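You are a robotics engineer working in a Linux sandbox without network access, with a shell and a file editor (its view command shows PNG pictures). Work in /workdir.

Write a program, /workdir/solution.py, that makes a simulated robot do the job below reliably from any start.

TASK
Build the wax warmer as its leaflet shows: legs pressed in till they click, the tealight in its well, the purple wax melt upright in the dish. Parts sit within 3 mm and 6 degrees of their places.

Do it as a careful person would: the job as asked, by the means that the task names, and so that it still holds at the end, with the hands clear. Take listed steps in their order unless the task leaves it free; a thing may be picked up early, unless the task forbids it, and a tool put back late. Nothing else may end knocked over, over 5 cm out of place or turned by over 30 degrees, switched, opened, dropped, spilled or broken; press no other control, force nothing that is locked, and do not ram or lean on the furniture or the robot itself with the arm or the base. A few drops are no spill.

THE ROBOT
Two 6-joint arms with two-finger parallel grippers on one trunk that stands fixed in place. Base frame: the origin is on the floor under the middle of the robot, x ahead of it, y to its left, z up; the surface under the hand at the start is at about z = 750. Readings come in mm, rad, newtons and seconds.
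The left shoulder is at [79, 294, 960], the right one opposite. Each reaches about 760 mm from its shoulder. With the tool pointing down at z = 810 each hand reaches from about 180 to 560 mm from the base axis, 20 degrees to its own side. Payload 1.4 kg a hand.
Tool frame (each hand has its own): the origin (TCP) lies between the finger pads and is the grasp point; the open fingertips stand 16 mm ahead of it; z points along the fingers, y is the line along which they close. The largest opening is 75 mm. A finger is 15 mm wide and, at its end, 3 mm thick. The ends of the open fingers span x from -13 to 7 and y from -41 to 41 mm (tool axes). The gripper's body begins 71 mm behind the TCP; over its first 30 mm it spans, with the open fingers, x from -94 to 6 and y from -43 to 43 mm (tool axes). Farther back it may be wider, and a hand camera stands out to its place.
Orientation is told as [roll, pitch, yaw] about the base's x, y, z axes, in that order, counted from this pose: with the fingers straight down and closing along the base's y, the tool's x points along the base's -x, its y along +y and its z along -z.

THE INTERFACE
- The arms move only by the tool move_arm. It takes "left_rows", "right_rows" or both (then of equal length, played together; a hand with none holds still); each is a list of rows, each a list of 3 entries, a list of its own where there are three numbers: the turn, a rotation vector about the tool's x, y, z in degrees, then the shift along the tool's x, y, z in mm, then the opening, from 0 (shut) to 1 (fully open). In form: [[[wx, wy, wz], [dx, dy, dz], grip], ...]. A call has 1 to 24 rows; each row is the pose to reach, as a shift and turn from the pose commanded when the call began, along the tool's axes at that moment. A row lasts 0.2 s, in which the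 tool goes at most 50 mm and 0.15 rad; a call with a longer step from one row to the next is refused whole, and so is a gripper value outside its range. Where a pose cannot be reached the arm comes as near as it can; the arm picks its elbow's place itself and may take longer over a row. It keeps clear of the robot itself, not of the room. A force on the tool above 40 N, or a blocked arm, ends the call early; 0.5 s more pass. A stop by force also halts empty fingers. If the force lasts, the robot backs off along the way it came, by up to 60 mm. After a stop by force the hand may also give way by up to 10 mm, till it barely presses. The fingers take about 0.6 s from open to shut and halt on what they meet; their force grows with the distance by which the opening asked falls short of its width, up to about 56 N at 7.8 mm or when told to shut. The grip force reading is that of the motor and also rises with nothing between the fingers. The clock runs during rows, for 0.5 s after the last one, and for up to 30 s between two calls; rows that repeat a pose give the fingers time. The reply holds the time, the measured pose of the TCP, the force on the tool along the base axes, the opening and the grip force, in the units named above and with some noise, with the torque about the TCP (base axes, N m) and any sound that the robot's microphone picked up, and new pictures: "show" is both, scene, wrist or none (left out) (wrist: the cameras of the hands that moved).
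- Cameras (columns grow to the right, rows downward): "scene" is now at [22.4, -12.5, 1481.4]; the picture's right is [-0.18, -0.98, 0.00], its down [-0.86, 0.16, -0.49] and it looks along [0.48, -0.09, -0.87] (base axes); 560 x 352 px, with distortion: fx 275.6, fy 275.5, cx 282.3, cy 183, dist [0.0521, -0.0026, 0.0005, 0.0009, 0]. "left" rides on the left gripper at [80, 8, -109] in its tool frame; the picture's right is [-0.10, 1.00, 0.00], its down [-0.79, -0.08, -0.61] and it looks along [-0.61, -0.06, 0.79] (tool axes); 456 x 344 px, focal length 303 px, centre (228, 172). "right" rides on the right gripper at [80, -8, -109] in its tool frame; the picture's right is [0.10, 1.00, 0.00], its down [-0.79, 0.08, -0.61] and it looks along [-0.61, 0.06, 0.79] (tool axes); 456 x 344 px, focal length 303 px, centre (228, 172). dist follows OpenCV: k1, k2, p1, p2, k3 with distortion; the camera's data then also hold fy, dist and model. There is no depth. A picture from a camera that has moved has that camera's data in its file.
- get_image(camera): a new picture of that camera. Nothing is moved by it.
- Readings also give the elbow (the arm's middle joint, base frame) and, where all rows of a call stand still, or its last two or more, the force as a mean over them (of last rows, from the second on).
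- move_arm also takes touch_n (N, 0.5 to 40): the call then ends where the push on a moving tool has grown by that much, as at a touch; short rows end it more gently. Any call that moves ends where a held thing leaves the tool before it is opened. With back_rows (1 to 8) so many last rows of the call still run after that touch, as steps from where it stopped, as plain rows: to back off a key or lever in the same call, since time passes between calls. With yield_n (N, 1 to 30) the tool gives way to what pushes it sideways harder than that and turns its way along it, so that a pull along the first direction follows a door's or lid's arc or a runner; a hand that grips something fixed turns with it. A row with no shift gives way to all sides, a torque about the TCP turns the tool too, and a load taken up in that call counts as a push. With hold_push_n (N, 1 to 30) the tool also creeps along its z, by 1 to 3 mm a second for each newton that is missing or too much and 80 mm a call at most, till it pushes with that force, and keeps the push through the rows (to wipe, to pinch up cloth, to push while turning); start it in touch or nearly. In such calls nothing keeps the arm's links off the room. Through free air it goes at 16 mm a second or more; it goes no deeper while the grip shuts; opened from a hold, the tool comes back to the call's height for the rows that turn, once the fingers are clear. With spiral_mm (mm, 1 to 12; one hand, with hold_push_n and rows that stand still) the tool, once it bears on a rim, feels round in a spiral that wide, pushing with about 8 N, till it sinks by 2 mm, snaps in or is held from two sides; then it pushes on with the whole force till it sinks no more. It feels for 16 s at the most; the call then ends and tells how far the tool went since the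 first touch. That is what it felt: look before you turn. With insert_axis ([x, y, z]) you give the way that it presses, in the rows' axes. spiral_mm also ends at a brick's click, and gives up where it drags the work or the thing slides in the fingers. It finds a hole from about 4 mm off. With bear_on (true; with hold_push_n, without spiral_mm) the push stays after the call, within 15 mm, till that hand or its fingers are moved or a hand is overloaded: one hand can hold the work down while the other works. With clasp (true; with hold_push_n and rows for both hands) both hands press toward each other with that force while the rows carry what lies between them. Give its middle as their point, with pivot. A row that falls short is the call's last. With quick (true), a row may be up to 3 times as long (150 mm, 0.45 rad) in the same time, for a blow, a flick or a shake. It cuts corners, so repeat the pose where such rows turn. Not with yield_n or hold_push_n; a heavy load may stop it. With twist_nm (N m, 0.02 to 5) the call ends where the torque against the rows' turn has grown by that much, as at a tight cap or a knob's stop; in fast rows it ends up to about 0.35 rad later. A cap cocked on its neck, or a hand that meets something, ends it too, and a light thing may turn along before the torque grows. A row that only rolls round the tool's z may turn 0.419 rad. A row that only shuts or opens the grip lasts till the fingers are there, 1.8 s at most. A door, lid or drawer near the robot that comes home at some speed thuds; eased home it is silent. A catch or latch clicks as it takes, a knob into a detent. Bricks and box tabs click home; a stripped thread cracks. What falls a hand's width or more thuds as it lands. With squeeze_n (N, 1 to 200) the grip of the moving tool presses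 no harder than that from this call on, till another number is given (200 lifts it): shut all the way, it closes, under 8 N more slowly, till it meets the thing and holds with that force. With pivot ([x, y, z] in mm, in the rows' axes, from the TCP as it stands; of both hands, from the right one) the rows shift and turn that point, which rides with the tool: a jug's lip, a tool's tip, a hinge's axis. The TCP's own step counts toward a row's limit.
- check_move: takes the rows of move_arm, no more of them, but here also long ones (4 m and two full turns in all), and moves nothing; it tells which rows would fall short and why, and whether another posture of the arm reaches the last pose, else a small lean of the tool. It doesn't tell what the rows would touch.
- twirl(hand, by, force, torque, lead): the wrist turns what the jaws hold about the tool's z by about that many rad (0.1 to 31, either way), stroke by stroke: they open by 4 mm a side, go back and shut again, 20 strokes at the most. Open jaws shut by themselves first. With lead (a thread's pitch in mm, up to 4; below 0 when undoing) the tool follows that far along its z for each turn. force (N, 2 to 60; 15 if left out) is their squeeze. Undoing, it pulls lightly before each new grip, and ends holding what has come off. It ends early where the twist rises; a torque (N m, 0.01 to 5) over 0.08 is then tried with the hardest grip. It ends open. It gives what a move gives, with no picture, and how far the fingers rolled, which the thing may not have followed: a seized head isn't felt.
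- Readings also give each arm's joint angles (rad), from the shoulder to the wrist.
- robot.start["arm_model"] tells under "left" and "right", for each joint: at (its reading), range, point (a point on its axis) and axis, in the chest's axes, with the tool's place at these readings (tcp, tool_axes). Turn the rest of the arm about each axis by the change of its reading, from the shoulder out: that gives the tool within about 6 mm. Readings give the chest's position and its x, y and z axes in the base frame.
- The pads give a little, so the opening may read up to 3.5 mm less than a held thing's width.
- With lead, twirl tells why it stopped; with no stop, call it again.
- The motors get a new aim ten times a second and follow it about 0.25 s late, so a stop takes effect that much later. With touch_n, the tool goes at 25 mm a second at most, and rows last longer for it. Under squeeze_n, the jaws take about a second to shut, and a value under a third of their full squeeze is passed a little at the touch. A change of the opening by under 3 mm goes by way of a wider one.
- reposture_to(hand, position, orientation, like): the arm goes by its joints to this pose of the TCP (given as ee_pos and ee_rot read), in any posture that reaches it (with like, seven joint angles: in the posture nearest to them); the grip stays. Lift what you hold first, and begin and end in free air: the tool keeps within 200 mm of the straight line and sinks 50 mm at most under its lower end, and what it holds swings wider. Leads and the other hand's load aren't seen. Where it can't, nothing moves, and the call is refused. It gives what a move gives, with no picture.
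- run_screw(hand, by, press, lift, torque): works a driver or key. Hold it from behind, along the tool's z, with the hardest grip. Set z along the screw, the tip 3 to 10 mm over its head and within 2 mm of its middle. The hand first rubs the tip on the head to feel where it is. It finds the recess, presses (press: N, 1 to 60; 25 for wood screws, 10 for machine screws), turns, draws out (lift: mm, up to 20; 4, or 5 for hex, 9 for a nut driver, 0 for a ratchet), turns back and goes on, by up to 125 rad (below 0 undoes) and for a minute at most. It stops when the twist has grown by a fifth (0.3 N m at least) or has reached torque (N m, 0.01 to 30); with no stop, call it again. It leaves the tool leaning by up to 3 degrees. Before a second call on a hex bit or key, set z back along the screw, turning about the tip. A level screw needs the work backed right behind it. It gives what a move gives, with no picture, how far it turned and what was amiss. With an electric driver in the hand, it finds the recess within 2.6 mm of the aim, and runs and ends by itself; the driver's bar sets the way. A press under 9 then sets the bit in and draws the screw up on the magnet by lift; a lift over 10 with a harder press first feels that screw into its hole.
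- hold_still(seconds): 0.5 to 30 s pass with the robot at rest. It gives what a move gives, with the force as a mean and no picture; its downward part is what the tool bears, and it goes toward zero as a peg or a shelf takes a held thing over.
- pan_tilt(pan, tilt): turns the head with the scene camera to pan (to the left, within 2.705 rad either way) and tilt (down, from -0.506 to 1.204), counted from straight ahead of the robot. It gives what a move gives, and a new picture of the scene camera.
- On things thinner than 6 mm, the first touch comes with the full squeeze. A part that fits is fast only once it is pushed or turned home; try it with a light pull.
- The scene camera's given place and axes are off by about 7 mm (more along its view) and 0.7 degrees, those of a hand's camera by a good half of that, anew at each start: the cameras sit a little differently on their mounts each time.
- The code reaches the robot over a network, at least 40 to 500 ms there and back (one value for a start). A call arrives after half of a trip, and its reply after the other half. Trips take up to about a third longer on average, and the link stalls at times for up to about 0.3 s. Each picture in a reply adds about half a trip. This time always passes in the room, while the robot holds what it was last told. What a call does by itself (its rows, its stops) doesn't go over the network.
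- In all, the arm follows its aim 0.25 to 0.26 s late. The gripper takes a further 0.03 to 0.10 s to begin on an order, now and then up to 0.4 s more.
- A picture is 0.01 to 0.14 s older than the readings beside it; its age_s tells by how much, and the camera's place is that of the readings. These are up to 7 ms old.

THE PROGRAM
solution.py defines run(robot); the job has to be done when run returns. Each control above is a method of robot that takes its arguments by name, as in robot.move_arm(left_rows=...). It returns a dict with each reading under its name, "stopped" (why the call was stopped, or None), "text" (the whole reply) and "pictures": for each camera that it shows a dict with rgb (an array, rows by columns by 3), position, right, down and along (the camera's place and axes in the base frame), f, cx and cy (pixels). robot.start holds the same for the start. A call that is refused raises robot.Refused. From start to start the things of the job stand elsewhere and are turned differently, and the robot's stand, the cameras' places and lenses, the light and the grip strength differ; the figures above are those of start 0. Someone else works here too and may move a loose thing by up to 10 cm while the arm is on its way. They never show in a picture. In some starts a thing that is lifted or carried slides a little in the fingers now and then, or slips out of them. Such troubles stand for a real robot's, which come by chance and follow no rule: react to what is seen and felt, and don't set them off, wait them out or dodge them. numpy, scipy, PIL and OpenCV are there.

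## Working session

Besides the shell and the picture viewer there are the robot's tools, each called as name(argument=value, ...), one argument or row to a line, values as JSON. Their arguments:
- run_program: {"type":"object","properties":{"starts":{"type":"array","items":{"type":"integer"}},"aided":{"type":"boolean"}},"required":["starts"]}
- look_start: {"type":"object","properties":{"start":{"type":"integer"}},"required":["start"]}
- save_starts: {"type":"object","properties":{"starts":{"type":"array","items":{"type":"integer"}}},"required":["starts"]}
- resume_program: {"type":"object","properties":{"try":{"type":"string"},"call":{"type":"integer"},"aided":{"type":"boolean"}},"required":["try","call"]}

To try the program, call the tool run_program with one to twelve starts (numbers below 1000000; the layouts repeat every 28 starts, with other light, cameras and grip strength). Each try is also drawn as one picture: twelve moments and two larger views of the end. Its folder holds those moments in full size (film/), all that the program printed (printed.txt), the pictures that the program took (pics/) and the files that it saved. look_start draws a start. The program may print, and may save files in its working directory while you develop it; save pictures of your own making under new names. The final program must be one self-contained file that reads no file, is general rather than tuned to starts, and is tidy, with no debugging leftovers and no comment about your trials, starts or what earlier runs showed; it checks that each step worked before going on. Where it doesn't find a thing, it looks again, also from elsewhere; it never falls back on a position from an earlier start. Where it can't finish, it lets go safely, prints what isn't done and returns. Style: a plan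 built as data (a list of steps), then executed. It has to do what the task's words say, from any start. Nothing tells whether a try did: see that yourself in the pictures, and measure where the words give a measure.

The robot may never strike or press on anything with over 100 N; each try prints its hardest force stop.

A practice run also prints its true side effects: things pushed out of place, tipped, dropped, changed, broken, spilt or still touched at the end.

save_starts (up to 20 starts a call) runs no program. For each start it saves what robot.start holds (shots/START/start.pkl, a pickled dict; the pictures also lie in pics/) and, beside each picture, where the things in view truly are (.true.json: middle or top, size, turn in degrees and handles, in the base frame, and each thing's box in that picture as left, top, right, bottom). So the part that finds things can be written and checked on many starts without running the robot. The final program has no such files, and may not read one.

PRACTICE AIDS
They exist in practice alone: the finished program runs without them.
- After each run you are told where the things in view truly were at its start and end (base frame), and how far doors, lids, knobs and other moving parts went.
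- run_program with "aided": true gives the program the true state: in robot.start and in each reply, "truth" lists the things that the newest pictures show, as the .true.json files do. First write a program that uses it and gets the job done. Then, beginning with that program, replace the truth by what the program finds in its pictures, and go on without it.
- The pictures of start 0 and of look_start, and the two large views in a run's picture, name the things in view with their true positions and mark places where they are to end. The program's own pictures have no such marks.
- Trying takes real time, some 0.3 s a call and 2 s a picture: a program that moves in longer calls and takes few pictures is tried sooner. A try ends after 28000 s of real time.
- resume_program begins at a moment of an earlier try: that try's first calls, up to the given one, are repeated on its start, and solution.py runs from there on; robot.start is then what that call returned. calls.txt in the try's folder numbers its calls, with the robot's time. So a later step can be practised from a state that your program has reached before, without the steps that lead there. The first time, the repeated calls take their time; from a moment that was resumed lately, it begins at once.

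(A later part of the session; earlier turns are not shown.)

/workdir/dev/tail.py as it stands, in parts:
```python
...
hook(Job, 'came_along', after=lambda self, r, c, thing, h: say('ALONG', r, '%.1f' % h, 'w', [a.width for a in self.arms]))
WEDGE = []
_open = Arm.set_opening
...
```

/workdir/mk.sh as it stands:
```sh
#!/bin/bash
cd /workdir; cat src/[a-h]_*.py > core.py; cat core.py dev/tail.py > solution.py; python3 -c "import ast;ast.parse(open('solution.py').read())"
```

```bash
cd /workdir; cat src/d_arm.py; cat src/b_shapes.py
```

```text
# ---------------------------------------------------------------- the arms

TOOL_DOWN = np.diag([-1.0, 1.0, -1.0])
WRIST_TO_TCP = np.array([44, 0, 166.3])
LOWEST = np.array([-2.58, -0.45, 0.24, -1.535, 0.035, -2.059])
HIGHEST = np.array([2.58, 2.059, 3.054, 1.535, 3.106, 2.059])
STIFFNESS = np.array([80, 80, 80, 10, 10, 10.0])                   # N m per rad
FRICTION = np.array([3.5, 7, 6, 5, 4, 4]) / 1000                   # lag behind the command
OFFSETS = np.array([25, 22, 22, 55, 35, 45]) / 1000                # error of the readings
DRIFT = np.array([2.5, 2.5, 2.5, 3.5, 3.5, 3.5]) / 1000            # error that changes with the posture
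FULL_OPENING = 75.0
ANCHOR = np.array([0, 0, 10.0])                                    # the point of the tool that goes on a part's axis


class Arm:
    """Kinematics, errors and motion of one arm. As a frame it is the tool."""
    known = True

    def __init__(self, link, side, belief):
        self.link, self.side, self.belief = link, side, belief
        self.sign = 1 if side == 'left' else -1
        self.shoulder = np.array([60, 300 * self.sign, 960.0])
        self.park = np.array([-1.05, -0.1, 1.6, 1.35, np.pi / 2, 0])
        self.offset = belief.add(OFFSETS)
        self.sag = belief.add(np.array([0, 0.7, 0.7, 4, 5, 0]) / 1000, np.array([0, 1, 0.5, 7, 10, 0]) / 1000)
        self.slack = belief.add(np.full(6, 0.001), np.array([-0.002, 0, 0, 0, 0, 0]))
        self.drift = belief.add(DRIFT)
        self.reading = self.command = self.read()
        self.way, self.push, self.load = np.zeros((3, 6))
        self.grip, self.held = 1.0, None
        self.unseen = 0                           # looks in a row that have missed what it holds
        self.bumps = self.snags = 0               # how often it has met the room, and the other arm
        self.berth = 30.0                         # room to spare until its errors are known
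        self.take_reading()
        self.camera = Body(belief, None, self, invert(self.forward(self.reading)) @ camera_pose(
            link.robot.start['pictures'][side]), [0.006, 0.006, 0.006, 3, 3.5, 5])

    # kinematics

    def chain(self, q):
        """A point on each joint's axis, the axes, and the pose of the tool."""
        s = self.sign
        swing = rz(-s * q[0])
        upper = swing @ ry(q[1])
        fore = upper @ ry(q[2] - np.pi / 2)
        wrist = fore @ ry(q[3] - np.pi / 2)
        palm = wrist @ rx(s * (q[4] - np.pi / 2))
        R = palm @ rz(s * q[5]) @ TOOL_DOWN
        points = np.cumsum([self.shoulder, swing @ [20, 0, 0], upper @ [0, 0, 264], fore @ [245, 0, 60],
                            wrist @ [0, 0, -74], np.zeros(3)], 0)
        axes = np.array([-s * UP, swing[:, 1], swing[:, 1], swing[:, 1], s * wrist[:, 0], s * palm[:, 2]])
        return points, axes, frame(R, points[-1] + R @ WRIST_TO_TCP)

    def forward(self, q):
        return self.chain(q)[2]

    def inverse(self, T, margin=0.0):
        """Joint angles for a pose of the tool, or None where it is out of reach."""
        w = apply(T, -WRIST_TO_TCP) - self.shoulder
        swing = np.arctan2(w[1], w[0])
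        M = rz(-swing) @ T[:3, :3] @ TOOL_DOWN
        pitch = np.arctan2(M[0, 2], M[2, 2])
        out, up = np.hypot(w[0], w[1]) - 20 + 74 * np.sin(pitch), w[2] + 74 * np.cos(pitch)
        upper, fore = 264, np.hypot(245, 60)
        cosine = (out ** 2 + up ** 2 - upper ** 2 - fore ** 2) / (2 * upper * fore)
        if abs(cosine) > 1:
            return None
        bend = np.arccos(cosine)
        lift = np.arctan2(out, up) - np.arctan2(fore * np.sin(bend), upper + fore * cosine)
        elbow = bend + np.arctan2(60, 245)
        q = np.array([-self.sign * swing, lift, elbow, pitch - lift - elbow + np.pi,
                      np.pi / 2 - self.sign * np.arcsin(np.clip(M[1, 2], -1, 1)),
                      self.sign * np.arctan2(M[1, 0], M[1, 1])])
        return q if (q > LOWEST + margin).all() and (q < HIGHEST - margin).all() else None

    def reach(self, T):
        q = self.inverse(T)
        if q is None:
            raise Mishap(f'the {self.side} hand cannot reach that far')
        return q

    def heading_to(self, point):
        return np.arctan2(*(point - self.shoulder)[1::-1])

    def weight_torque(self, q):
        points, axes, T = self.chain(q)
        centres = np.array([*(points[1:4] + points[2:5]) / 2, points[4], points[4] + T[:3, :3] @ [5, 0, 70]])
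        weights = np.outer([1.47, 0.98, 0.47, 0.4, 0.75], -9.81 * UP)
        return np.array([axes[j] @ np.cross(centres - points[j], weights)[max(j - 1, 0):].sum(0) / 1000
                         for j in range(6)])

    # where the hand truly is

    def read(self):
        """The joint angles as read, refined by the finer reading of the tool's place."""
        q = np.delete(np.array(self.link.reply[f'{self.side}_joint angles'], float), 2)
        points, axes, T = self.chain(q)
        J = np.cross(axes, T[:3, 3] - points).T
        miss = self.link.reply[f'{self.side}_ee_pos'] - T[:3, 3]
        return q + J.T @ np.linalg.solve(J @ J.T + 200 ** 2 * np.eye(3), miss)

    def take_reading(self):
        before, self.reading = self.reading, self.read()
        self.width = self.link.reply[f'{self.side}_gripper_width']
        self.torque = self.weight_torque(self.reading) + self.load
        self.belief.fade(self.drift, np.exp(-np.linalg.norm(self.reading - before) / 0.8 - 0.005), DRIFT)

    def error(self, torque, way):
        mean = self.belief.mean
        return mean[self.offset] + mean[self.sag] * torque + mean[self.slack] * way + mean[self.drift]

    def joints(self):
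        return self.reading + self.error(self.torque, self.way)

    def pose(self):
        return self.forward(self.joints())

    def jacobian(self):
        points, axes, _ = self.chain(self.joints())
        twists, J = np.vstack([axes.T, np.cross(points, axes).T]), np.zeros((6, Belief.SIZE))
        for at, factor in ((self.offset, 1), (self.sag, self.torque), (self.slack, self.way), (self.drift, 1)):
            J[:, at] = twists * factor
        return J

    def grip_axes(self):
        """A frame between the fingertips: y along the line of closing, z as nearly upward as that allows."""
        T = self.pose()
        x = unit(np.cross(T[:3, 1], UP))
        return frame(np.column_stack([x, T[:3, 1], np.cross(x, T[:3, 1])]), apply(T, ANCHOR))

    def holds(self):
        return self.width > self.held.shape.grip.width - 7 and not self.held.lost

    def edges(self, eye):
        return finger_edges(self.width)

    def distance(self, points):
        return gripper_distance(apply(invert(self.pose()), points), self.width)

    def spheres(self, q, width):
        """Centres and radii of spheres that fill the arm, and which are fingertips."""
        (_, shoulder, elbow, bend, wrist, _), axes, T = self.chain(q)
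        centres, radii, tips = gripper_spheres(width)
        crook = elbow + 0.24 * np.cross(bend - elbow, axes[2])
        motor = wrist + 56 * self.sign * axes[4] + 0.15 * (bend - wrist)
        links = np.vstack([np.linspace(shoulder, elbow, 4), np.linspace(crook, bend, 7),
                           (bend + wrist) / 2, wrist, motor])
        return (np.vstack([apply(T, centres), links]), np.r_[radii, np.full(len(links) - 1, 38), 44],
                np.r_[tips, np.zeros(len(links), bool)])

    def trunk_gap(self, q, width):
        """The gap between the gripper and the robot's deck, shoulder and neck, going by the readings."""
        centres, radii, _ = gripper_spheres(width)
        centres = apply(self.forward(q - self.error(self.torque, self.way)), centres)
        x, y, _ = centres.T
        posts = np.minimum(np.hypot(x - 60, abs(y) - 300) - 70, np.hypot(x, y) - 50)
        return (np.minimum(deck(centres), posts) - np.where(radii < 30, np.minimum(radii, 14), radii + 9)).min()

    # motion

    def play(self, commands, **options):
        """Play joint commands as the rows of one call. Returns why it was cut short, if it was."""
        steps = [invert(self.forward(self.command)) @ self.forward(q) for q in commands]
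        rows = [[(rotation_vector(T[:3, :3]) / DEG).tolist(), T[:3, 3].tolist(), self.grip] for T in steps]
        reply = self.link.call('move_arm', **{f'{self.side}_rows': rows}, **options)
        self.command = commands[-1]
        stop = reply['stopped'] or ('out of reach' if 'out of reach' in reply['text'] else None)
        self.snags += 'meet the other arm' in reply['text']
        if stop:
            self.command, self.load = self.reading + self.push, np.zeros(6)
            self.take_reading()
        return stop

    def send(self, commands, leeway=0.0, **options):
        """Play joint commands. The arm may stall within `leeway` of their end; it goes back from what it touches."""
        trail = [self.command]
        for first in range(0, len(commands), 24):
            trail += commands[first:first + 24]
            stop = self.play(trail[first + 1:], **options)
            leant = re.search(f'the {self.side} [a-z ]+ leant on', self.link.reply['text'])
            if leant or 'force on the tool' in (stop or ''):
                self.bumps, self.link.knocked = self.bumps + bool(leant), True
                reached = abs(np.array(trail) - self.reading).max(1).argmin()
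                self.play(self.paced(trail[reached::-1][:12], 25.0)[:24])
                raise Mishap(f'the {self.side} arm touched something')
            if stop:
                if 'blocked' not in stop or self.shortfall(commands[-1]) > leeway:
                    raise Mishap(f'the {self.side} arm was {stop}')
                return

    def paced(self, commands, step, ease=True):
        """Rows through joint commands, none of them longer than `step`."""
        corners = np.array([self.command, *commands])
        fine = np.vstack([np.linspace(a, b, 8, endpoint=False) for a, b in zip(corners, corners[1:])] + [corners[-1]])
        poses = [self.forward(q) for q in fine]
        moves = [invert(a) @ b for a, b in zip(poses, poses[1:])]
        length = np.cumsum([0] + [max(np.linalg.norm(T[:3, 3]), 330 * np.linalg.norm(rotation_vector(T[:3, :3])), 1e-6)
                                  for T in moves])
        share = np.linspace(0, 1, int(length[-1] / step * (1.35 if ease else 1)) + 2)[1:]
        if ease:
            share = share - 0.35 * np.sin(2 * np.pi * share) / (2 * np.pi)
        return list(np.array([np.interp(share * length[-1], length, joint) for joint in fine.T]).T)

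    def follow(self, path, step, leeway=0.0):
        """Move through true joint angles, making up for friction and for the errors of the readings."""
        commands, way, before = [], self.way, self.joints()
        for q in path:
            way = np.where(abs(q - before) > 0.004, np.sign(q - before), way)
            push = self.push + FRICTION * (way - self.way)
            commands.append(np.clip(q - self.error(self.weight_torque(q), way) + push, LOWEST, HIGHEST))
            before = q
        rows = self.paced(commands, step)
        self.way, self.push = way, push
        self.send(rows, leeway)

    def shortfall(self, command):
        return np.linalg.norm((self.forward(self.reading + self.push) - self.forward(command))[:3, 3])

    def fly(self, path, step=38.0):
        """Move through free air, where any shortfall is the arm's own."""
        self.follow(path, step, 35.0)
        lag = np.clip(self.command - self.reading, -0.012, 0.012)
        self.push = (lag + FRICTION * self.way) / 2
        if self.shortfall(self.command) > 7:
            self.command = self.reading + self.push

    def feel(self, path, step):
        """Move close to things, which the hand is not to meet."""
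        self.follow(path, step)
        if self.shortfall(self.command) > 14:
            raise Mishap(f'the {self.side} hand met something')
        self.push = np.clip(self.command - self.reading, -0.03, 0.03)

    def line(self, T):
        """Joint angles along the straight line from here to a pose of the tool."""
        start = self.pose()
        turn, shift = rotation_vector(start[:3, :3].T @ T[:3, :3]), T[:3, 3] - start[:3, 3]
        shares = np.linspace(0, 1, int(np.linalg.norm(shift) / 20) + 2)[1:]
        return [self.reach(frame(start[:3, :3] @ rotation(turn * s), start[:3, 3] + shift * s)) for s in shares]

    def settle(self, T, point=np.zeros(3), within=0.6):
        """Come down onto a pose, again if need be: the joints stop alike only after like strokes."""
        q = self.reach(T)
        back = self.reach(raised(T, 7)) - q
        back = np.where(abs(back) > 0.008, back, 0.008 * np.where(abs(back) > 0.001, np.sign(back), 1))
        for _ in range(4):
            self.feel([q + back, q], 10.0)
            miss = apply(self.pose(), point) - apply(T, point)
            if np.linalg.norm(miss * [1, 1, 0.4]) < within:
                return

    def press(self, T, point, force):
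        """Hold the tool at T and push a point of it straight down, by setting each joint off as its spring needs."""
        q = self.reach(T)
        points, axes, _ = self.chain(q)
        self.load = (axes * np.cross(apply(T, point) - points, force * UP)).sum(1) / 1000
        command = q - self.error(self.weight_torque(q) + self.load, self.way) + self.push - self.load / STIFFNESS
        rows = self.paced([np.clip(command, LOWEST, HIGHEST)], 45.0 if force > 12 else 12.0, ease=False)
        self.send(rows, np.inf)

    def set_opening(self, width, **options):
        self.grip = min(width / FULL_OPENING, 1.0)
        self.send([self.command] * 2, **options)


class Link:
    """The robot, with the arms kept up to date on every reply."""

    def __init__(self, robot, belief):
        self.robot, self.reply = robot, robot.start
        self.clicked = self.knocked = False
        self.arms = [Arm(self, side, belief) for side in ('left', 'right')]

    def call(self, control, **arguments):
        try:
            reply = getattr(self.robot, control)(**arguments)
        except self.robot.Refused as refusal:
            raise Mishap(f'{control} was refused: {refusal}') from refusal
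        self.clicked |= any(sound in reply.get('heard', '') for sound in ('snap', 'click'))
        if 'left_joint angles' in reply:
            self.reply = reply
            for arm in self.arms:
                arm.take_reading()
                if arm.held and f'({arm.side} hand): the held thing left' in reply['text']:
                    arm.held.lost = True
        return reply


# ---------------------------------------------------------------- shapes

# How the colour's shares change on crossing an edge inwards; ANY takes every change.
GREEN, PURPLE, WAX = (-1.5, 1.5, 0), (0.5, -1, 0.5), (0.5, 0.5, -1)
BRASS, WOOD, ANY = (0.5, 0.1, -0.6), (1.5, -0.9, -0.6), (0, 0, 0)
DARK, LIGHT = (-0.4, -0.5, -0.1), (0.4, 0.5, 0.1)

# Limits of log(R/G), log(B/G) and log(G), each counted from the colour of the table.
COLOURS = {
    'table': ((-0.09, 0.08), (-0.14, 0.07), (-0.7, 0.35)),
    'green': ((-0.8, -0.22), (-0.2, 0.2), (-0.9, 0.6)),
    'black': ((-0.2, 0.1), (0.0, 0.4), (-2.6, -0.6)),
    'white': ((-0.13, 0.04), (0.08, 0.3), (-0.35, 0.9)),
    'purple': ((0.15, 1.2), (0.35, 1.8), (-1.6, 0.4)),
    'wax': ((-0.15, 0.33), (-1.4, -0.17), (-0.15, 0.9)),
    'wood': ((0.1, 0.7), (-2.0, -0.16), (-1.0, 0.3)),
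}

# trace(eye, pixels per mm) gives the points, tangents and inward directions of an edge.
# A keyed edge shows the spin; a faint one helps a fit but need not show.
Edge = namedtuple('Edge', 'trace tint faint keyed', defaults=[False, False])


def corner(eye, points, wall, face, part):
    """Of a sharp edge: what stands out as an 'outline', shows as a 'crease', or is the 'border' of its face."""
    sight = unit(eye - points)
    on_wall, on_face = (wall * sight).sum(1), sight @ face
    keep = {'outline': (on_wall * on_face < 0) & (abs(on_wall) > 0.08),
            'crease': (on_wall > 0.15) & (on_face > 0.1), 'border': on_face > 0.1}[part]
    inward = -wall - face if part == 'outline' else -wall
    return points[keep], np.cross(wall, face)[keep], inward[keep]


def rim(radius, z, tint, part='outline', up=1, out=1, centre=(0, 0), faint=False):
    def trace(eye, scale):
        turn = np.linspace(0, 2 * np.pi, int(np.clip(1.8 * radius * scale, 14, 80)), endpoint=False)
        radial = np.stack([np.cos(turn), np.sin(turn), 0 * turn], 1)
        return corner(eye, radius * radial + [*centre, z], out * radial, up * UP, part)
    return Edge(trace, tint, faint, any(centre))


def flank(r0, z0, r1, z1, tint, faint=False):
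    def trace(eye, scale):
        slope, away = (r1 - r0) / (z1 - z0), np.hypot(eye[0], eye[1])
        cosine = (r0 + slope * (eye[2] - z0)) / max(away, 1e-6)
        share = np.tile(np.linspace(0.12, 0.88, int((z1 - z0) * scale / 5) + 1), 2 * (abs(cosine) < 0.9))
        sides = np.repeat([1, -1], len(share) // 2)
        turn = np.arctan2(eye[1], eye[0]) + sides * np.arccos(np.clip(cosine, -1, 1))
        radial = np.stack([np.cos(turn), np.sin(turn), 0 * turn], 1)
        along = slope * radial + UP
        return r0 * radial + z0 * UP + (z1 - z0) * share[:, None] * along, along, -radial
    return Edge(trace, tint, faint)


def line(a, b, inward, tint, ledge=False):
    a, b = np.array(a, float), np.array(b, float)

    def trace(eye, scale):
        count = int(np.clip(np.linalg.norm(b - a) * scale / 4, 3, 20))
        points = a + np.linspace(0.12, 0.88, count)[:, None] * (b - a)
        inwards = np.tile(np.array(inward, float), (count, 1))
        if ledge:
            return corner(eye, points, -inwards, UP, 'outline')
        return points, np.tile(b - a, (count, 1)), inwards
    return Edge(trace, tint)


def tubes(*parts):
    """Distance from a stack of tubes, each given as (inner radius, outer radius, bottom, top)."""
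    def distance(p):
        r, z = np.hypot(p[..., 0], p[..., 1]), p[..., 2]
        gaps = [(np.maximum(r - outer, (inner or -99) - r), np.maximum(low - z, z - high))
                for inner, outer, low, high in parts]
        return np.min([np.where((a > 0) & (b > 0), np.hypot(a, b), np.maximum(a, b)) for a, b in gaps], 0)
    return distance


def box(half_x, half_y, height):
    return lambda p: np.max(abs(p - [0, 0, height / 2]) - [half_x, half_y, height / 2], -1)


def easel(p):
    return np.max([abs(p[..., 1]) - 210, (abs(p[..., 0]) - 100 + p[..., 2] * 0.36) * 0.94, p[..., 2] - 267], 0)


def deck(p):
    """The plate that the robot's shoulders stand on."""
    return np.max([p[..., 0] - 168, abs(p[..., 1]) - 440, p[..., 2] - 856], 0)


def disc(outer, inner=0):
    return lambda x, y: (np.hypot(x, y) < outer) & (np.hypot(x, y) >= inner)


def strip(x0, x1, half_y):
    return lambda x, y: (x > x0) & (x < x1) & (abs(y) < half_y)


# A thing seen from above: its colour (None: any but the table's), the patch that has it, the patch's height,
# the headings to try, and how far back the table shows round it.
Mark = namedtuple('Mark', 'colour patch height headings back', defaults=[(0,), np.inf])
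# Width between the fingers, opening on the way, heights of the fingertips on an upright part and on a tipped one,
# distance from the axis, force.
Grip = namedtuple('Grip', 'width opening tips waists offset squeeze')


@dataclass(eq=False)
class Shape:
    name: str
    radius: float
    height: float
    distance: object
    edges: list
    mark: Mark = None
    grip: Grip = None
    rests: tuple = ()              # tilt in degrees and height of the middle, for each way to lie on the table
    sidelong: list = None          # other edges to go by when its top barely shows, or to tell how it lies

    @property
    def keyed(self):
        return any(edge.keyed for edge in self.edges)

    @property
    def hull(self):
        return np.array([(self.radius * np.cos(turn), self.radius * np.sin(turn), z)
                         for turn in np.arange(0, 360, 30) * DEG for z in np.linspace(0, self.height, 5)])

    def lying(self, heading, tilt, middle):
        R = rz(heading) @ ry(tilt * DEG)
        return frame(R, middle - R @ UP * self.height / 2)


HOLES = [(41 * np.cos(a * DEG), 41 * np.sin(a * DEG)) for a in (90, 210, 330)]

BASE = Shape('base', 55, 22, tubes((0, 55, 0, 17), (21, 55, 0, 21.5)),
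             [rim(55, 22, GREEN), rim(55, 22, LIGHT, 'crease'), flank(55, 2, 55, 20, GREEN),
              rim(19.1, 18.35, LIGHT, faint=True)] + [rim(3.95, 21.7, DARK, 'border', centre=hole) for hole in HOLES],
             Mark('green', disc(54), 13))
TEALIGHT = Shape('tealight', 19, 16, tubes((0, 18.8, 0, 15.8)),
                 [rim(17.4, 16.3, WAX, 'border'), rim(19, 0, ANY, up=-1, faint=True), flank(19, 1, 19, 15, ANY, True)],
                 Mark('wax', disc(16), 16), Grip(38, 66, (8.5,), (8,), 0, 14), ((0, 8), (90, 19), (180, 8)),
                 [rim(17.4, 16.3, WAX, 'border'), rim(19, 16, ANY), rim(19, 0, ANY, up=-1), flank(19, 0, 19, 16, ANY),
                  rim(19, 0, ANY, 'crease', up=-1, faint=True)])
LEG = Shape('leg', 6, 98, tubes((0, 5.6, 11, 86), (0, 3.8, 0, 11), (0, 2, 86, 97)),
            [flank(5.7, 12, 5.7, 85, BRASS), rim(5.7, 11, BRASS, up=-1), rim(5.7, 85.9, ANY),
             flank(2.3, 89, 2.3, 94, ANY), flank(3.8, 1, 3.8, 8, BRASS), rim(3.5, 0, BRASS, up=-1)],
            Mark('wood', strip(-42, 42, 5), 6, np.arange(-90, 90, 6) * DEG),
            Grip(12, 40, (44, 60), (52, 18, 34, 76), 0, 200), ((90, 5.7),))
RING = Shape('ring', 51, 8, tubes((24.5, 50.6, 0, 7.7)),
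             [rim(50.55, 8, DARK), rim(24.55, 8, DARK, out=-1), rim(50.55, 8, LIGHT, 'crease', faint=True),
              rim(50.55, 0, DARK, up=-1, faint=True), rim(24.55, 0, DARK, up=-1, out=-1, faint=True)]
             + [rim(3.4, 7.8, ANY, 'border', centre=hole) for hole in HOLES],
             Mark('black', disc(50, 26), 18), Grip(27, 48, (1,), (4,), 37.2, 40), ((0, 4),))
DISH_EDGES = [rim(29, 26, ANY, 'border'), rim(29, 14, ANY, up=-1, faint=True), rim(17.8, 3.4, ANY, faint=True),
              flank(29, 14, 29, 26, ANY, True)]
DISH = Shape('dish', 29, 26, tubes((26.2, 28.8, 14, 25.8), (22.5, 25, 8, 14), (19, 21, 3, 8), (0, 19, 0, 3)),
             DISH_EDGES + [rim(26, 26, LIGHT, out=-1, faint=True)],
             Mark('white', disc(27), 18), Grip(58, 75, (17,), (19,), 0, 18), ((0, 13), (80, 27), (180, 13)),
             DISH_EDGES + [rim(26, 26, LIGHT, out=-1)])
DISH_MOUTH = [(26 * np.cos(turn), 26 * np.sin(turn), z) for turn in np.arange(0, 360, 3) * DEG for z in (20, 26)]
MELT = Shape('melt', 15, 24, tubes((0, 11, 0, 12), (0, 12.6, 12, 23.8)),
             [rim(14.5, 24, PURPLE), rim(14.5, 24, ANY, 'crease', faint=True), rim(11, 0, PURPLE, up=-1),
              flank(11, 0, 14.5, 24, PURPLE)],
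             Mark('purple', disc(14), 15), Grip(29.5, 56, (15,), (21,), 0, 12), ((0, 12), (82, 12.6), (180, 12)))
BLOCK = Shape('leg block', 80, 22, box(28, 75, 22),
              [line((28 * s, -75, 22), (28 * s, 75, 22), (-s, 0, 0), WOOD, True) for s in (1, -1)]
              + [line((-28, 75 * s, 22), (28, 75 * s, 22), (0, -s, 0), WOOD, True) for s in (1, -1)],
              Mark('wood', strip(-32, 32, 75), 12, np.arange(-90, 90, 7.5) * DEG))
REST = Shape('ring rest', 60, 14, tubes((0, 60, 0, 13.5)), [])
LEAFLET = Shape('leaflet', 232, 265, easel,
                [line((-97, -210, 4), (-97, 210, 4), (0.36, 0, 1), (-0.3, 0, 1))]
                + [line((-96, 210 * s, 4), (-30, 210 * s, 187), (0, -s, 0), (-0.3, 0, 1)) for s in (1, -1)],
                Mark('white', strip(-97, -60, 210), 0, np.arange(-20, 21, 4) * DEG, -60))


def finger_edges(width):
    """The outline of both fingers as the hand's own camera sees it, in tool axes."""
    edges = []
    for s in (1, -1):
        y = s * width / 2
        edges += [line((-8.3, y, 16), (-35.7, y, -24), (1, 0, 0), DARK),
                  line((6.25, y, 16), (-8.3, y, 16), (0, 0, -1), DARK),
                  line((6.25, y + s * 1.6, 16), (6.25, y + s * 6.25, -10), (0, -s, 0), DARK),
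                  line((6.25, y + s * 8.2, -16), (6.25, y + s * 14.95, -32), (0, -s, 0), DARK)]
    return edges


def finger_thickness(z):
    return np.interp(z, (-62, -32, -16, -10, 16), (30, 15, 8.3, 6.3, 2.5))


def gripper_distance(p, width):
    """Distance of points in tool axes from the fingers and the gripper's body."""
    x, y, z = p[..., 0], abs(p[..., 1]) - width / 2, p[..., 2]
    finger = np.max([x - 6.3, 0.8 * (0.75 * (z - 16) - 8.3 - x), -y, y - finger_thickness(z), z - 16, -62 - z], 0)
    body, camera = box(50, 45, 140)(p - [-44, 0, -202]), box(50, 22, 24)(p - [56, 0, -128])
    return np.min([finger, body, camera], 0)


@lru_cache(64)
def gripper_spheres(width):
    """Centres (tool axes) and radii of spheres that fill the gripper, and which are fingertips."""
    spheres = []
    for z, s in product((13.5, 5, -5, -17, -31, -47), (1, -1)):
        half, back = finger_thickness(z) / 2, -8.3 - 0.85 * (16 - z)
        for x in np.linspace(back + half, 6.3 - half, 3 if z > 0 else 5):
            spheres.append((x, s * (width / 2 + half), z, half + 1))
    spheres += [(x, y, z, 20) for x, y, z in product((-75, -44, -13), (-27, 0, 27), (-80, -110))]
    spheres += [(-44, 0, -138, 38), (25, 0, -112, 14), (45, 0, -112, 14), (65, 0, -112, 16), (88, 0, -116, 28)]
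    spheres = np.array(spheres, float)
    return spheres[:, :3], spheres[:, 3], spheres[:, 2] > -20
```

```bash
cd /workdir; grep -n -B8 -A10 "ALONG" runs/050_start22/dbg.txt | cut -c1-200; cat runs/050_start22/printed.txt; head -c 600 runs/049_start22/calls.txt; grep -n "0.46" runs/049_start22/calls.txt | cut -c1-200 | head
```

```text
1 2.4 s move_arm
2 7.2 s move_arm
3 9.5 s move_arm
4 14.0 s move_arm
5 14.3 s get_image
6 22.5 s move_arm
7 26.4 s move_arm
8 27.8 s hold_still
9 28.1 s get_image
10 32.3 s move_arm
11 33.5 s hold_still
12 33.9 s get_image
13 37.4 s move_arm
14 42.4 s move_arm
15 47.4 s move_arm
16 48.7 s hold_still
17 49.0 s get_image
18 52.4 s move_arm
19 53.7 s hold_still
20 54.0 s get_image
21 58.0 s move_arm
22 59.4 s hold_still
23 59.6 s get_image
24 62.6 s move_arm
25 67.5 s move_arm
26 67.8 s get_image
27 68.3 s get_image
28 68.9 s get_image
29 72.8 s move_arm
30 78.6 s move_arm
31 82.5 s move_arm
32 8240:240 467.6 s move_arm
1810:1810 4630.5 s move_arm
1820:1820 4663.5 s move_arm
1830:1830 4694.8 s move_arm
```

```bash
cd /workdir; tail -40 runs/050_start22/dbg.txt | cut -c1-200; grep -c leave_dish runs/050_start22/solution.py; ls runs/049_start22/pics | sed -n 150,200p | tr '\n' ' '
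```

```text
  #368 l n3 p [321.   31.5 959.9] F [-1  0  1] w 75.1  
  pic #370 r ring(86 96 d0.3) melt(66 81 d0.4)
  pic #371 l base(56 96 d0.7) ring(126 85 d0.7) melt(17 94 d0.6)
  = off [-0.7 -1.8 39.9] tilt 0.4 in hand [ 9.2 -0.2 27.4] -33.7
  #372 r n2 p [427.4 -96.9 910.3] F [0 2 0] w 28.4  
  #373 r n3 p [427.5 -95.  904.5] F [0 0 0] w 28.4  
  #374 r n5 p [426.8 -95.5 904.8] F [-2  0  0] w 28.4  
  #375 r n5 p [426.8 -96.2 903.9] F [1 0 1] w 28.4  
  pic #377 r ring(109 89 d0.6) melt(66 88 d0.2)
  pic #378 l base(57 96 d0.2) ring(125 78 d0.3) melt(16 100 d0.3)
  = off [-0.5 -0.1 23.6] tilt 0.2 in hand [ 9.3 -0.2 27.1] -33.7
  #379 r n5 p [427.7 -97.5 887.4] F [-2 -1  0] w 28.4  
  #380 r n3 p [427.8 -96.6 880.5] F [ 0 -1  0] w 28.4  
  pic #382 r base(8 100 d0.0) ring(105 94 d0.4) melt(41 91 d0.1)
  pic #383 l base(57 96 d0.2) ring(126 77 d0.1)
  = off [ 0.3  0.  -0. ] tilt 0.5 in hand [ 9.3 -0.1 27.1] -33.3
release cpu 56
  #384 r n2 p [427.  -97.5 879.7] F [-1  0  0] w 34.6  
  #385 r n5 p [428.5 -96.8 897.3] F [1 2 0] w 34.6  
  #386 r n2 p [429.4 -96.7 917.1] F [-1  0  0] w 34.6  
  pic #388 r melt(60 76 d1.0)
  pic #389 l melt(28 78 d0.4)
  = off [ 0.1 -0.  -0.8] tilt 0.6
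back_off cpu 57
  #390 r n7 p [429.  -98.  987.4] F [1 0 0] w 34.6  
  #391 l n6 p [ 230.2  119.2 1057.7] F [ 0  1 -1] w 75.1  
  #392 l n23 p [ 177.7  519.7 1049.7] F [0 0 0] w 75.1  
  #393 r n6 p [ 300.6 -173.7 1059.9] F [0 2 2] w 34.6  
  #394 r n18 p [ 203.6 -530.5 1058.6] F [ 0 -1  1] w 34.6  
END leaflet [ 533.3 -435.8  750. ] -2 tilt 0.0
END base [ 431.6 -112.3  749.9] 40 tilt 0.1
END leg block [488.4  56.2 750.1] -6 tilt 0.1
END ring [ 431.8 -113.   847.5] 40 tilt 0.2
END dish [ 431.5 -112.3  841.7] 30 tilt 0.3
END tealight [ 432.3 -111.7  767.1] 10 tilt 0.1
END melt [ 431.7 -112.4  846.7] 39 tilt 0.3
END leg [ 472.3 -105.   761.6] 40 tilt 0.6
END leg [ 417.6 -151.1  761.6] 40 tilt 0.5
END leg [405.3 -80.7 761.8] 40 tilt 0.9
END ring rest [355.2  74.8 750. ] 55 tilt 0.2
0
119_left.png 1200_right.json 1200_right.png 1201_left.json 1201_left.png 1210_left.json 1210_left.png 1211_right.json 1211_right.png 1217_right.json 1217_right.png 1225_right.json 1225_right.png 1226_left.json 1226_left.png 1234_right.json 1234_right.png 1239_right.json 1239_right.png 1244_left.json 1244_left.png 1251_right.json 1251_right.png 1252_left.json 1252_left.png 125_right.json 125_right.png 1261_right.json 1261_right.png 1262_left.json 1262_left.png 1269_left.json 1269_left.png 126_left.json 126_left.png 1276_right.json 1276_right.png 1277_left.json 1277_left.png 1286_right.json 1286_right.png 1287_left.json 1287_left.png 1297_left.json 1297_left.png 1298_right.json 1298_right.png 1304_scene.json 1304_scene.png 1305_scene.json 1305_scene.png 
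```

```bash
cd /workdir; ./mk.sh; sed -i 's/^WEDGE = \[\]/WEDGE = [52]/' solution.py; grep -n "^WEDGE" solution.py
```

```text
2109:WEDGE = [52]
```

run_program(
  starts=[46,47,48,51],
  aided=true,
)

```text
start 46: the program ran to its end; ended at 1545 s after 735 calls; force stops 0; side effects: none; picture: runs/053_start46/film.png
truly, at the start (base frame, mm): warmer base middle [413.0, -100.0, 761.0], turned 114.0 degrees; beeswax tealight middle [346.0, -379.0, 758.0], turned -135.0 degrees; dish ring middle [388.0, 98.0, 768.0], turned -48.0 degrees; warmer dish middle [358.0, -255.0, 763.0], turned 3.0 degrees; wax melt middle [289.0, -103.0, 762.0], turned 153.0 degrees; warmer leg middle [542.0, 129.0, 810.0], turned 117.0 degrees; warmer leg middle [565.0, 85.0, 810.0], turned 117.0 degrees; warmer leg middle [587.0, 40.0, 810.0], turned 117.0 degrees; ring rest middle [388.0, 98.0, 757.0], turned -68.0 degrees; leg block middle [565.0, 85.0, 761.0], turned -63.0 degrees; wax warmer leaflet middle [516.0, -402.0, 883.0], turned -88.0 degrees; pin block middle [230.0, 470.0, 767.0], turned -90.0 degrees
truly, at the end (base frame, mm): warmer base middle [414.0, -100.0, 761.0], turned 113.0 degrees; beeswax tealight middle [414.0, -101.0, 775.0], turned -83.0 degrees; dish ring middle [415.0, -100.0, 851.0], turned -7.0 degrees; warmer dish middle [543.0, 351.0, 763.0], turned -146.0 degrees; wax melt middle [297.0, 313.0, 762.0], turned -138.0 degrees; warmer leg middle [447.0, -124.0, 810.0], turned 102.0 degrees; warmer leg middle [419.0, -59.0, 810.0], turned 93.0 degrees; warmer leg middle [376.0, -116.0, 810.0], turned 65.0 degrees; wick pin middle [229.0, 471.0, 807.0], turned 90.0 degrees; pin block middle [230.0, 470.0, 767.0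], turned -90.0 degrees; ball mould leaflet middle [438.0, 610.0, 883.0], turned -90.0 degrees; wax warmer leaflet middle [516.0, -402.0, 883.0], turned -88.0 degrees; mould tube middle [318.0, -877.0, 809.0], turned 90.0 degrees
cannot see the melt where it was put; trying again
no hand can get at the melt; trying again
no hand can get at the melt; trying again
no hand can get at the melt; trying again
no hand can get at the melt; trying again
no hand can get at the melt; trying again
no hand can get at the melt; trying again
giving up: no hand can get at the melt
not done: melt in the dish

start 47: the program ran to its end; ended at 2725 s after 1000 calls; force stops 0; side effects: ww dish broken; picture: runs/053_start47/film.png
truly, at the start (base frame, mm): warmer base middle [345.0, -39.0, 761.0], turned -97.0 degrees; beeswax tealight middle [477.0, -23.0, 758.0], turned -72.0 degrees; dish ring middle [292.0, 139.0, 768.0], turned -81.0 degrees; warmer dish middle [275.0, -165.0, 763.0], turned -158.0 degrees; wax melt middle [369.0, 256.0, 762.0], turned -36.0 degrees; warmer leg middle [437.0, 207.0, 810.0], turned 98.0 degrees; warmer leg middle [443.0, 157.0, 810.0], turned 98.0 degrees; warmer leg middle [450.0, 108.0, 810.0], turned 98.0 degrees; ring rest middle [292.0, 139.0, 757.0], turned -101.0 degrees; leg block middle [443.0, 157.0, 761.0], turned -82.0 degrees; pin block middle [180.0, 520.0, 767.0], turned -90.0 degrees; wax warmer leaflet middle [461.0, -343.0, 883.0], turned -86.0 degrees; clamp ring middle [50.0, 535.0, 767.0], turned 90.0 degrees; ball mould leaflet middle [389.0, 660.0, 883.0], turned -90.0 degrees
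truly, at the end (base frame, mm): warmer base middle [345.0, -39.0, 761.0], turned -97.0 degrees; beeswax tealight middle [346.0, -39.0, 775.0], turned -80.0 degrees; dish ring middle [345.0, -39.0, 851.0], turned -98.0 degrees; warmer dish middle [-8194.0, -391.0, -60007.0], turned -23.0 degrees; warmer leg middle [321.0, -72.0, 810.0], turned 53.0 degrees; warmer leg middle [329.0, -2.0, 810.0], turned 122.0 degrees; warmer leg middle [386.0, -44.0, 810.0], turned 66.0 degrees; wick pin middle [179.0, 521.0, 807.0], turned 90.0 degrees; wax warmer leaflet middle [461.0, -343.0, 883.0], turned -86.0 degrees; pin block middle [180.0, 520.0, 767.0], turned -90.0 degrees; ring rest middle [293.0, 139.0, 757.0], turned -101.0 degrees; ball mould leaflet middle [389.0, 660.0, 883.0], turned -90.0 degrees; clamp ring middle [50.0, 535.0, 767.0], turned 90.0 degrees; upper mould half middle [20.0, 650.0, 774.0], turned 90.0 degrees; leg block middle [443.0, 157.0, 761.0], turned -82.0 degrees
the left arm was stopped in row 8 (left hand): the held thing left the tool; the commanded pose is now the measured one; trying again
cannot see the melt where it was put; trying again
cannot find the melt; trying again
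cannot find the melt; trying again
'watchdog')
                        ^^^^^^^^^^^^^^^^^^^^^^^^^^^^^^
RuntimeError: watchdog

start 48: the program ran to its end; ended at 2112 s after 1000 calls; force stops 0; side effects: bm ring was pushed out of place; picture: runs/053_start48/film.png
truly, at the start (base frame, mm): warmer base middle [462.0, -8.0, 761.0], turned 23.0 degrees; beeswax tealight middle [290.0, 47.0, 758.0], turned -138.0 degrees; dish ring middle [290.0, 179.0, 768.0], turned -95.0 degrees; warmer dish middle [308.0, -72.0, 763.0], turned -33.0 degrees; wax melt middle [224.0, -26.0, 762.0], turned -59.0 degrees; warmer leg middle [427.0, 227.0, 810.0], turned 101.0 degrees; warmer leg middle [436.0, 178.0, 810.0], turned 101.0 degrees; warmer leg middle [446.0, 129.0, 810.0], turned 101.0 degrees; ring rest middle [290.0, 179.0, 757.0], turned -115.0 degrees; leg block middle [436.0, 178.0, 761.0], turned -79.0 degrees; wax warmer leaflet middle [494.0, -310.0, 883.0], turned -90.0 degrees
truly, at the end (base frame, mm): warmer base middle [462.0, -8.0, 761.0], turned 23.0 degrees; beeswax tealight middle [462.0, -7.0, 775.0], turned -124.0 degrees; dish ring middle [461.0, -7.0, 851.0], turned -97.0 degrees; wax melt middle [133.0, 549.0, 763.0], turned 128.0 degrees; warmer leg middle [437.0, -41.0, 810.0], turned 33.0 degrees; warmer leg middle [445.0, 30.0, 810.0], turned 133.0 degrees; warmer leg middle [503.0, -12.0, 810.0], turned 133.0 degrees; leg block middle [435.0, 178.0, 761.0], turned -79.0 degrees; ring rest middle [292.0, 182.0, 757.0], turned -115.0 degrees; mould tube middle [212.0, -777.0, 809.0], turned 90.0 degrees; mould tube middle [268.0, -777.0, 809.0], turned 90.0 degrees; mould tube middle [212.0, -833.0, 809.0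], turned 90.0 degrees; mould tube middle [268.0, -833.0, 809.0], turned 90.0 degrees; tube block middle [240.0, -805.0, 761.0], turned -90.0 degrees; wax warmer leaflet middle [494.0, -310.0, 883.0], turned -90.0 degrees; thumb nut middle [120.0, -830.0, 758.0], turned 90.0 degrees
the melt is not where it was; trying again
cannot see the melt where it was put; trying again
cannot find the melt; trying again
cannot find the melt; trying again
'watchdog')
                        ^^^^^^^^^^^^^^^^^^^^^^^^^^^^^^
RuntimeError: watchdog

start 51: the program ran to its end; ended at 664 s after 448 calls; force stops 0; side effects: none; picture: runs/053_start51/film.png
truly, at the start (base frame, mm): warmer base middle [515.0, -145.0, 761.0], turned 52.0 degrees; beeswax tealight middle [407.0, -339.0, 758.0], turned 169.0 degrees; dish ring middle [423.0, 26.0, 768.0], turned -58.0 degrees; warmer dish middle [358.0, -211.0, 763.0], turned 99.0 degrees; wax melt middle [361.0, -119.0, 762.0], turned 26.0 degrees; warmer leg middle [555.0, 125.0, 810.0], turned 98.0 degrees; warmer leg middle [563.0, 75.0, 810.0], turned 98.0 degrees; warmer leg middle [570.0, 26.0, 810.0], turned 98.0 degrees; ring rest middle [423.0, 26.0, 757.0], turned -78.0 degrees; leg block middle [563.0, 75.0, 761.0], turned -82.0 degrees; wax warmer leaflet middle [587.0, -461.0, 883.0], turned -91.0 degrees; pin block middle [280.0, 420.0, 767.0], turned -90.0 degrees
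truly, at the end (base frame, mm): warmer base middle [515.0, -145.0, 761.0], turned 52.0 degrees; beeswax tealight middle [515.0, -146.0, 775.0], turned -160.0 degrees; dish ring middle [515.0, -144.0, 851.0], turned -68.0 degrees; warmer dish middle [515.0, -144.0, 854.0], turned 98.0 degrees; wax melt middle [515.0, -145.0, 858.0], turned 14.0 degrees; warmer leg middle [510.0, -186.0, 810.0], turned 70.0 degrees; warmer leg middle [554.0, -130.0, 810.0], turned 112.0 degrees; warmer leg middle [483.0, -120.0, 810.0], turned 82.0 degrees; wick pin middle [279.0, 421.0, 807.0], turned 90.0 degrees; upper mould half middle [120.0, 550.0, 774.0], turned 90.0 degrees; pin block middle [280.0, 420.0, 767.0], turned -90.0 degrees; mould seal middle [240.0, 710.0, 770.0], turned 90.0 degrees; seal rest middle [240.0, 710.0, 761.0], turned 90.0 degrees; ball mould leaflet middle [489.0, 560.0, 883.0], turned -90.0 degrees; wax warmer leaflet middle [587.0, -461.0, 883.0], turned -91.0 degrees
```

```bash
cd /workdir; for r in runs/053_start46 runs/053_start47 runs/053_start48 runs/053_start51; do echo == $r; grep -n -B3 -A22 "INJECT wedge" $r/dbg.txt | cut -c1-180; done
```

```text
== runs/053_start46
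474-  pic #470 r base(42 100 d0.1) ring(91 90 d0.1)
475-  = off [-0.1  0.4  0. ] tilt 0.3 in hand [ 9.  -0.3 27.5] -31.9
476-release cpu 63
477:INJECT wedge
478-  #471 l n2 p [410.8 -92.9 875.7] F [0 0 1] w 39.8  
479-  #472 l n5 p [410.1 -91.4 884.2] F [ 0  0 -1] w 39.8  
480-  pic #474 l dish(129 67 d5.3) dish!(126 12 d0.0)
481-  pic #475 r dish(58 61 d2.7) dish(54 90 d1.2)
482-ALONG False 8.7 w [39.9, 74.7]
483-  #476 l n3 p [410.2 -90.3 908.6] F [0 0 0] w 39.9  
484-  pic #478 l melt!(56 0 d0.0)
485-  pic #479 r melt!(21 0 d0.0)
486-  = off [-0.1  0.4  0. ] tilt 0.3
487-MISHAP cannot see the melt where it was put
488-back_off cpu 63
489-  #480 l n6 p [411.6 -90.7 977. ] F [ 1 -2 -1] w 39.7  
490-  #481 r n8 p [ 271.9 -176.6 1134.7] F [ 0 -1 -1] w 74.7  
491-survey cpu 64
492-  #482 l n24 p [ 233.1  100.6 1104.2] F [ 0  0 -2] w 40.1  
493-  #483 l n3 p [ 228.5  104.4 1052.5] F [-1  0  0] w 40.2  
494-  #484 l n23 p [ 186.4  524.6 1055.3] F [0 0 0] w 40.2  
495-  #485 r n4 p [ 298.4 -160.1 1057.8] F [-2  0 -1] w 74.7  
496-  #486 r n19 p [ 202.8 -536.2 1065.5] F [0 0 0] w 74.7  
497-  pic #487 s base(21 95 d0.0) leg b(15 100 d0.0)
498-find cpu 64
499-  pic #488 s [purple 0.00 0.00] [None 0.39 0.35]
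== runs/053_start47
479-  pic #470 r base(54 98 d0.4) ring(114 92 d0.2) melt(11 50 d0.6)
480-  = off [-0.3  0.6 -0.6] tilt 0.2 in hand [ 7.3  0.1 30. ] -23.7
481-release cpu 231
482:INJECT wedge
483-  #471 l n2 p [343.9 -40.6 880.3] F [0 1 2] w 43.2  
484-  #472 l n5 p [342.3 -38.8 888.3] F [ 0  1 -1] w 43.2  
485-  pic #474 l dish(138 66 d5.6) dish(137 75 d3.5)
486-  pic #475 r dish(78 71 d3.5) dish(79 67 d2.9)
487-ALONG False 11.1 w [43.8, 75.0]
488-  #476 l n2 p [343.3 -36.5 909. ] F [-1  0 -2] w 43.5  
489-  pic #478 l melt!(58 0 d0.0)
490-  pic #479 r melt!(27 0 d0.0)
491-  = off [-0.3  0.6 -0.6] tilt 0.2
492-MISHAP cannot see the melt where it was put
493-back_off cpu 232
494-  #480 l n7 p [341.3 -33.3 976.9] F [ 0  0 -1] w 43.8   lag [  1   2 -25   8  -3  -2]
495-survey cpu 232
496-  #481 l n14 p [ 230.4   98.6 1053.8] F [ 0 -1  0] w 43.8  
497-  #482 l n23 p [ 193.2  529.3 1062.2] F [ 0 -1 -1] w 43.9  
498-  #483 r n15 p [ 119.6  -50.7 1056.6] F [ 1 -1 -1] w 75.0  
499-  #484 r n24 p [ 243.8 -477.5 1058.9] F [1 0 0] w 75.0  
500-  #485 r n5 p [ 184.  -522.7 1058.6] F [0 1 0] w 75.0  
501-  pic #486 s base(14 100 d0.0) leg b(12 100 d0.0)
502-find cpu 232
503-  pic #487 s [purple 0.00 0.00] [None 0.23 0.23]
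504-identify at [349.5 -34.8 846.5] 14
== runs/053_start48
473-  pic #463 r base(53 96 d0.1) ring(117 89 d0.2) melt(7 83 d0.1)
474-  = off [0.5 0.3 0.5] tilt 0.2 in hand [ 9.   0.  30.8] -32.5
475-release cpu 72
476:INJECT wedge
477-  #464 l n2 p [461.4   3.2 873.8] F [ 0 -1  0] w 44.5  
478-  #465 l n5 p [458.7   5.9 881.1] F [ 0  1 -1] w 44.5  
479-  pic #467 l dish(134 79 d5.3) dish(138 58 d3.7)
480-  pic #468 r dish(81 50 d0.9) dish!(82 66 d0.0)
481-ALONG False 9.2 w [44.5, 74.8]
482-  #469 l n3 p [461.    7.  905.3] F [-1  0 -1] w 44.6  
483-  pic #471 l melt!(59 0 d0.0)
484-  pic #472 r melt!(27 0 d0.0)
485-  = off [0.5 0.3 0.5] tilt 0.2
486-MISHAP cannot see the melt where it was put
487-back_off cpu 72
488-survey cpu 72
489-  #473 l n11 p [ 259.4  150.6 1052.1] F [ 0  0 -1] w 44.7   lag [ -4   7 -10  26   0   0]
490-  #474 l n20 p [ 186.8  517.6 1047.2] F [ 0 -2  0] w 44.8   lag [  6   1 -30  21  24   1]
491-  #475 r n6 p [ 282.2 -158.  1054.9] F [ 0 -1 -1] w 74.8  
492-  #476 r n19 p [ 191.5 -528.  1056.5] F [ 0  1 -1] w 74.8  
493-  pic #477 s base(22 100 d0.0) leg b(16 94 d0.0)
494-find cpu 73
495-  pic #478 s [purple 0.00 0.00] [None 0.35 0.35]
496-identify at [469.2 -14.6 846.4] -8
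497-  #479 r n23 p [387.8 -67.6 988.6] F [1 1 1] w 74.8  
498-  #480 l n2 p [ 186.9  517.8 1047.5] F [ 0 -1 -1] w 74.9  ['heard: thud, thud'] lag [  6  -1 -27  19  24   1]
== runs/053_start51
440-  pic #435 l base(47 93 d0.2) ring(117 74 d0.1) melt(5 75 d0.2)
441-  = off [-0.3 -0.4 -0.7] tilt 0.7 in hand [ 5.3  0.5 30. ] -24.0
442-release cpu 53
443:INJECT wedge
444-  #436 r n2 p [ 515.3 -144.8  889.5] F [1 0 1] w 51.7   lag [ -4  33  10   4  -2 -13]
445-  #437 r n4 p [ 511.1 -146.3  892.8] F [0 0 0] w 51.7  
446-  pic #439 l dish(85 71 d0.7) dish!(76 32 d0.0)
447-  pic #440 r dish(154 90 d1.7) dish!(133 28 d0.0)
448-ALONG False 14.5 w [74.9, 51.7]
449-  #441 r n3 p [ 509.6 -146.1  917.4] F [1 0 0] w 51.7  
450-  pic #443 r melt(61 75 d1.4)
451-  pic #444 l melt(27 65 d1.0)
452-  = off [ 0.1 -0.8 -1. ] tilt 0.9
453-back_off cpu 54
454-  #445 l n9 p [ 267.7  137.6 1057.1] F [1 0 1] w 74.9  
455-  #446 l n21 p [ 186.3  531.8 1057.8] F [2 0 1] w 74.9  
456-  #447 r n9 p [ 316.5 -209.6 1056.7] F [1 1 1] w 51.7  
457-  #448 r n17 p [ 197.9 -536.8 1055.3] F [1 0 0] w 51.7  
458-END leaflet [ 577.1 -467.5  750. ] -3 tilt 0.0
459-END base [ 508.4 -152.9  749.5] 51 tilt 0.1
460-END leg block [559.   66.9 750.1] 8 tilt 0.1
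461-END ring [ 508.5 -153.2  847.2] -69 tilt 0.2
462-END dish [ 508.8 -152.7  841.4] 0 tilt 0.3
463-END tealight [ 508.4 -153.7  766.8] 30 tilt 0.3
464-END melt [ 508.7 -153.6  846.4] -11 tilt 0.3
465-END leg [ 476.7 -126.9  761.6] 51 tilt 0.5
```

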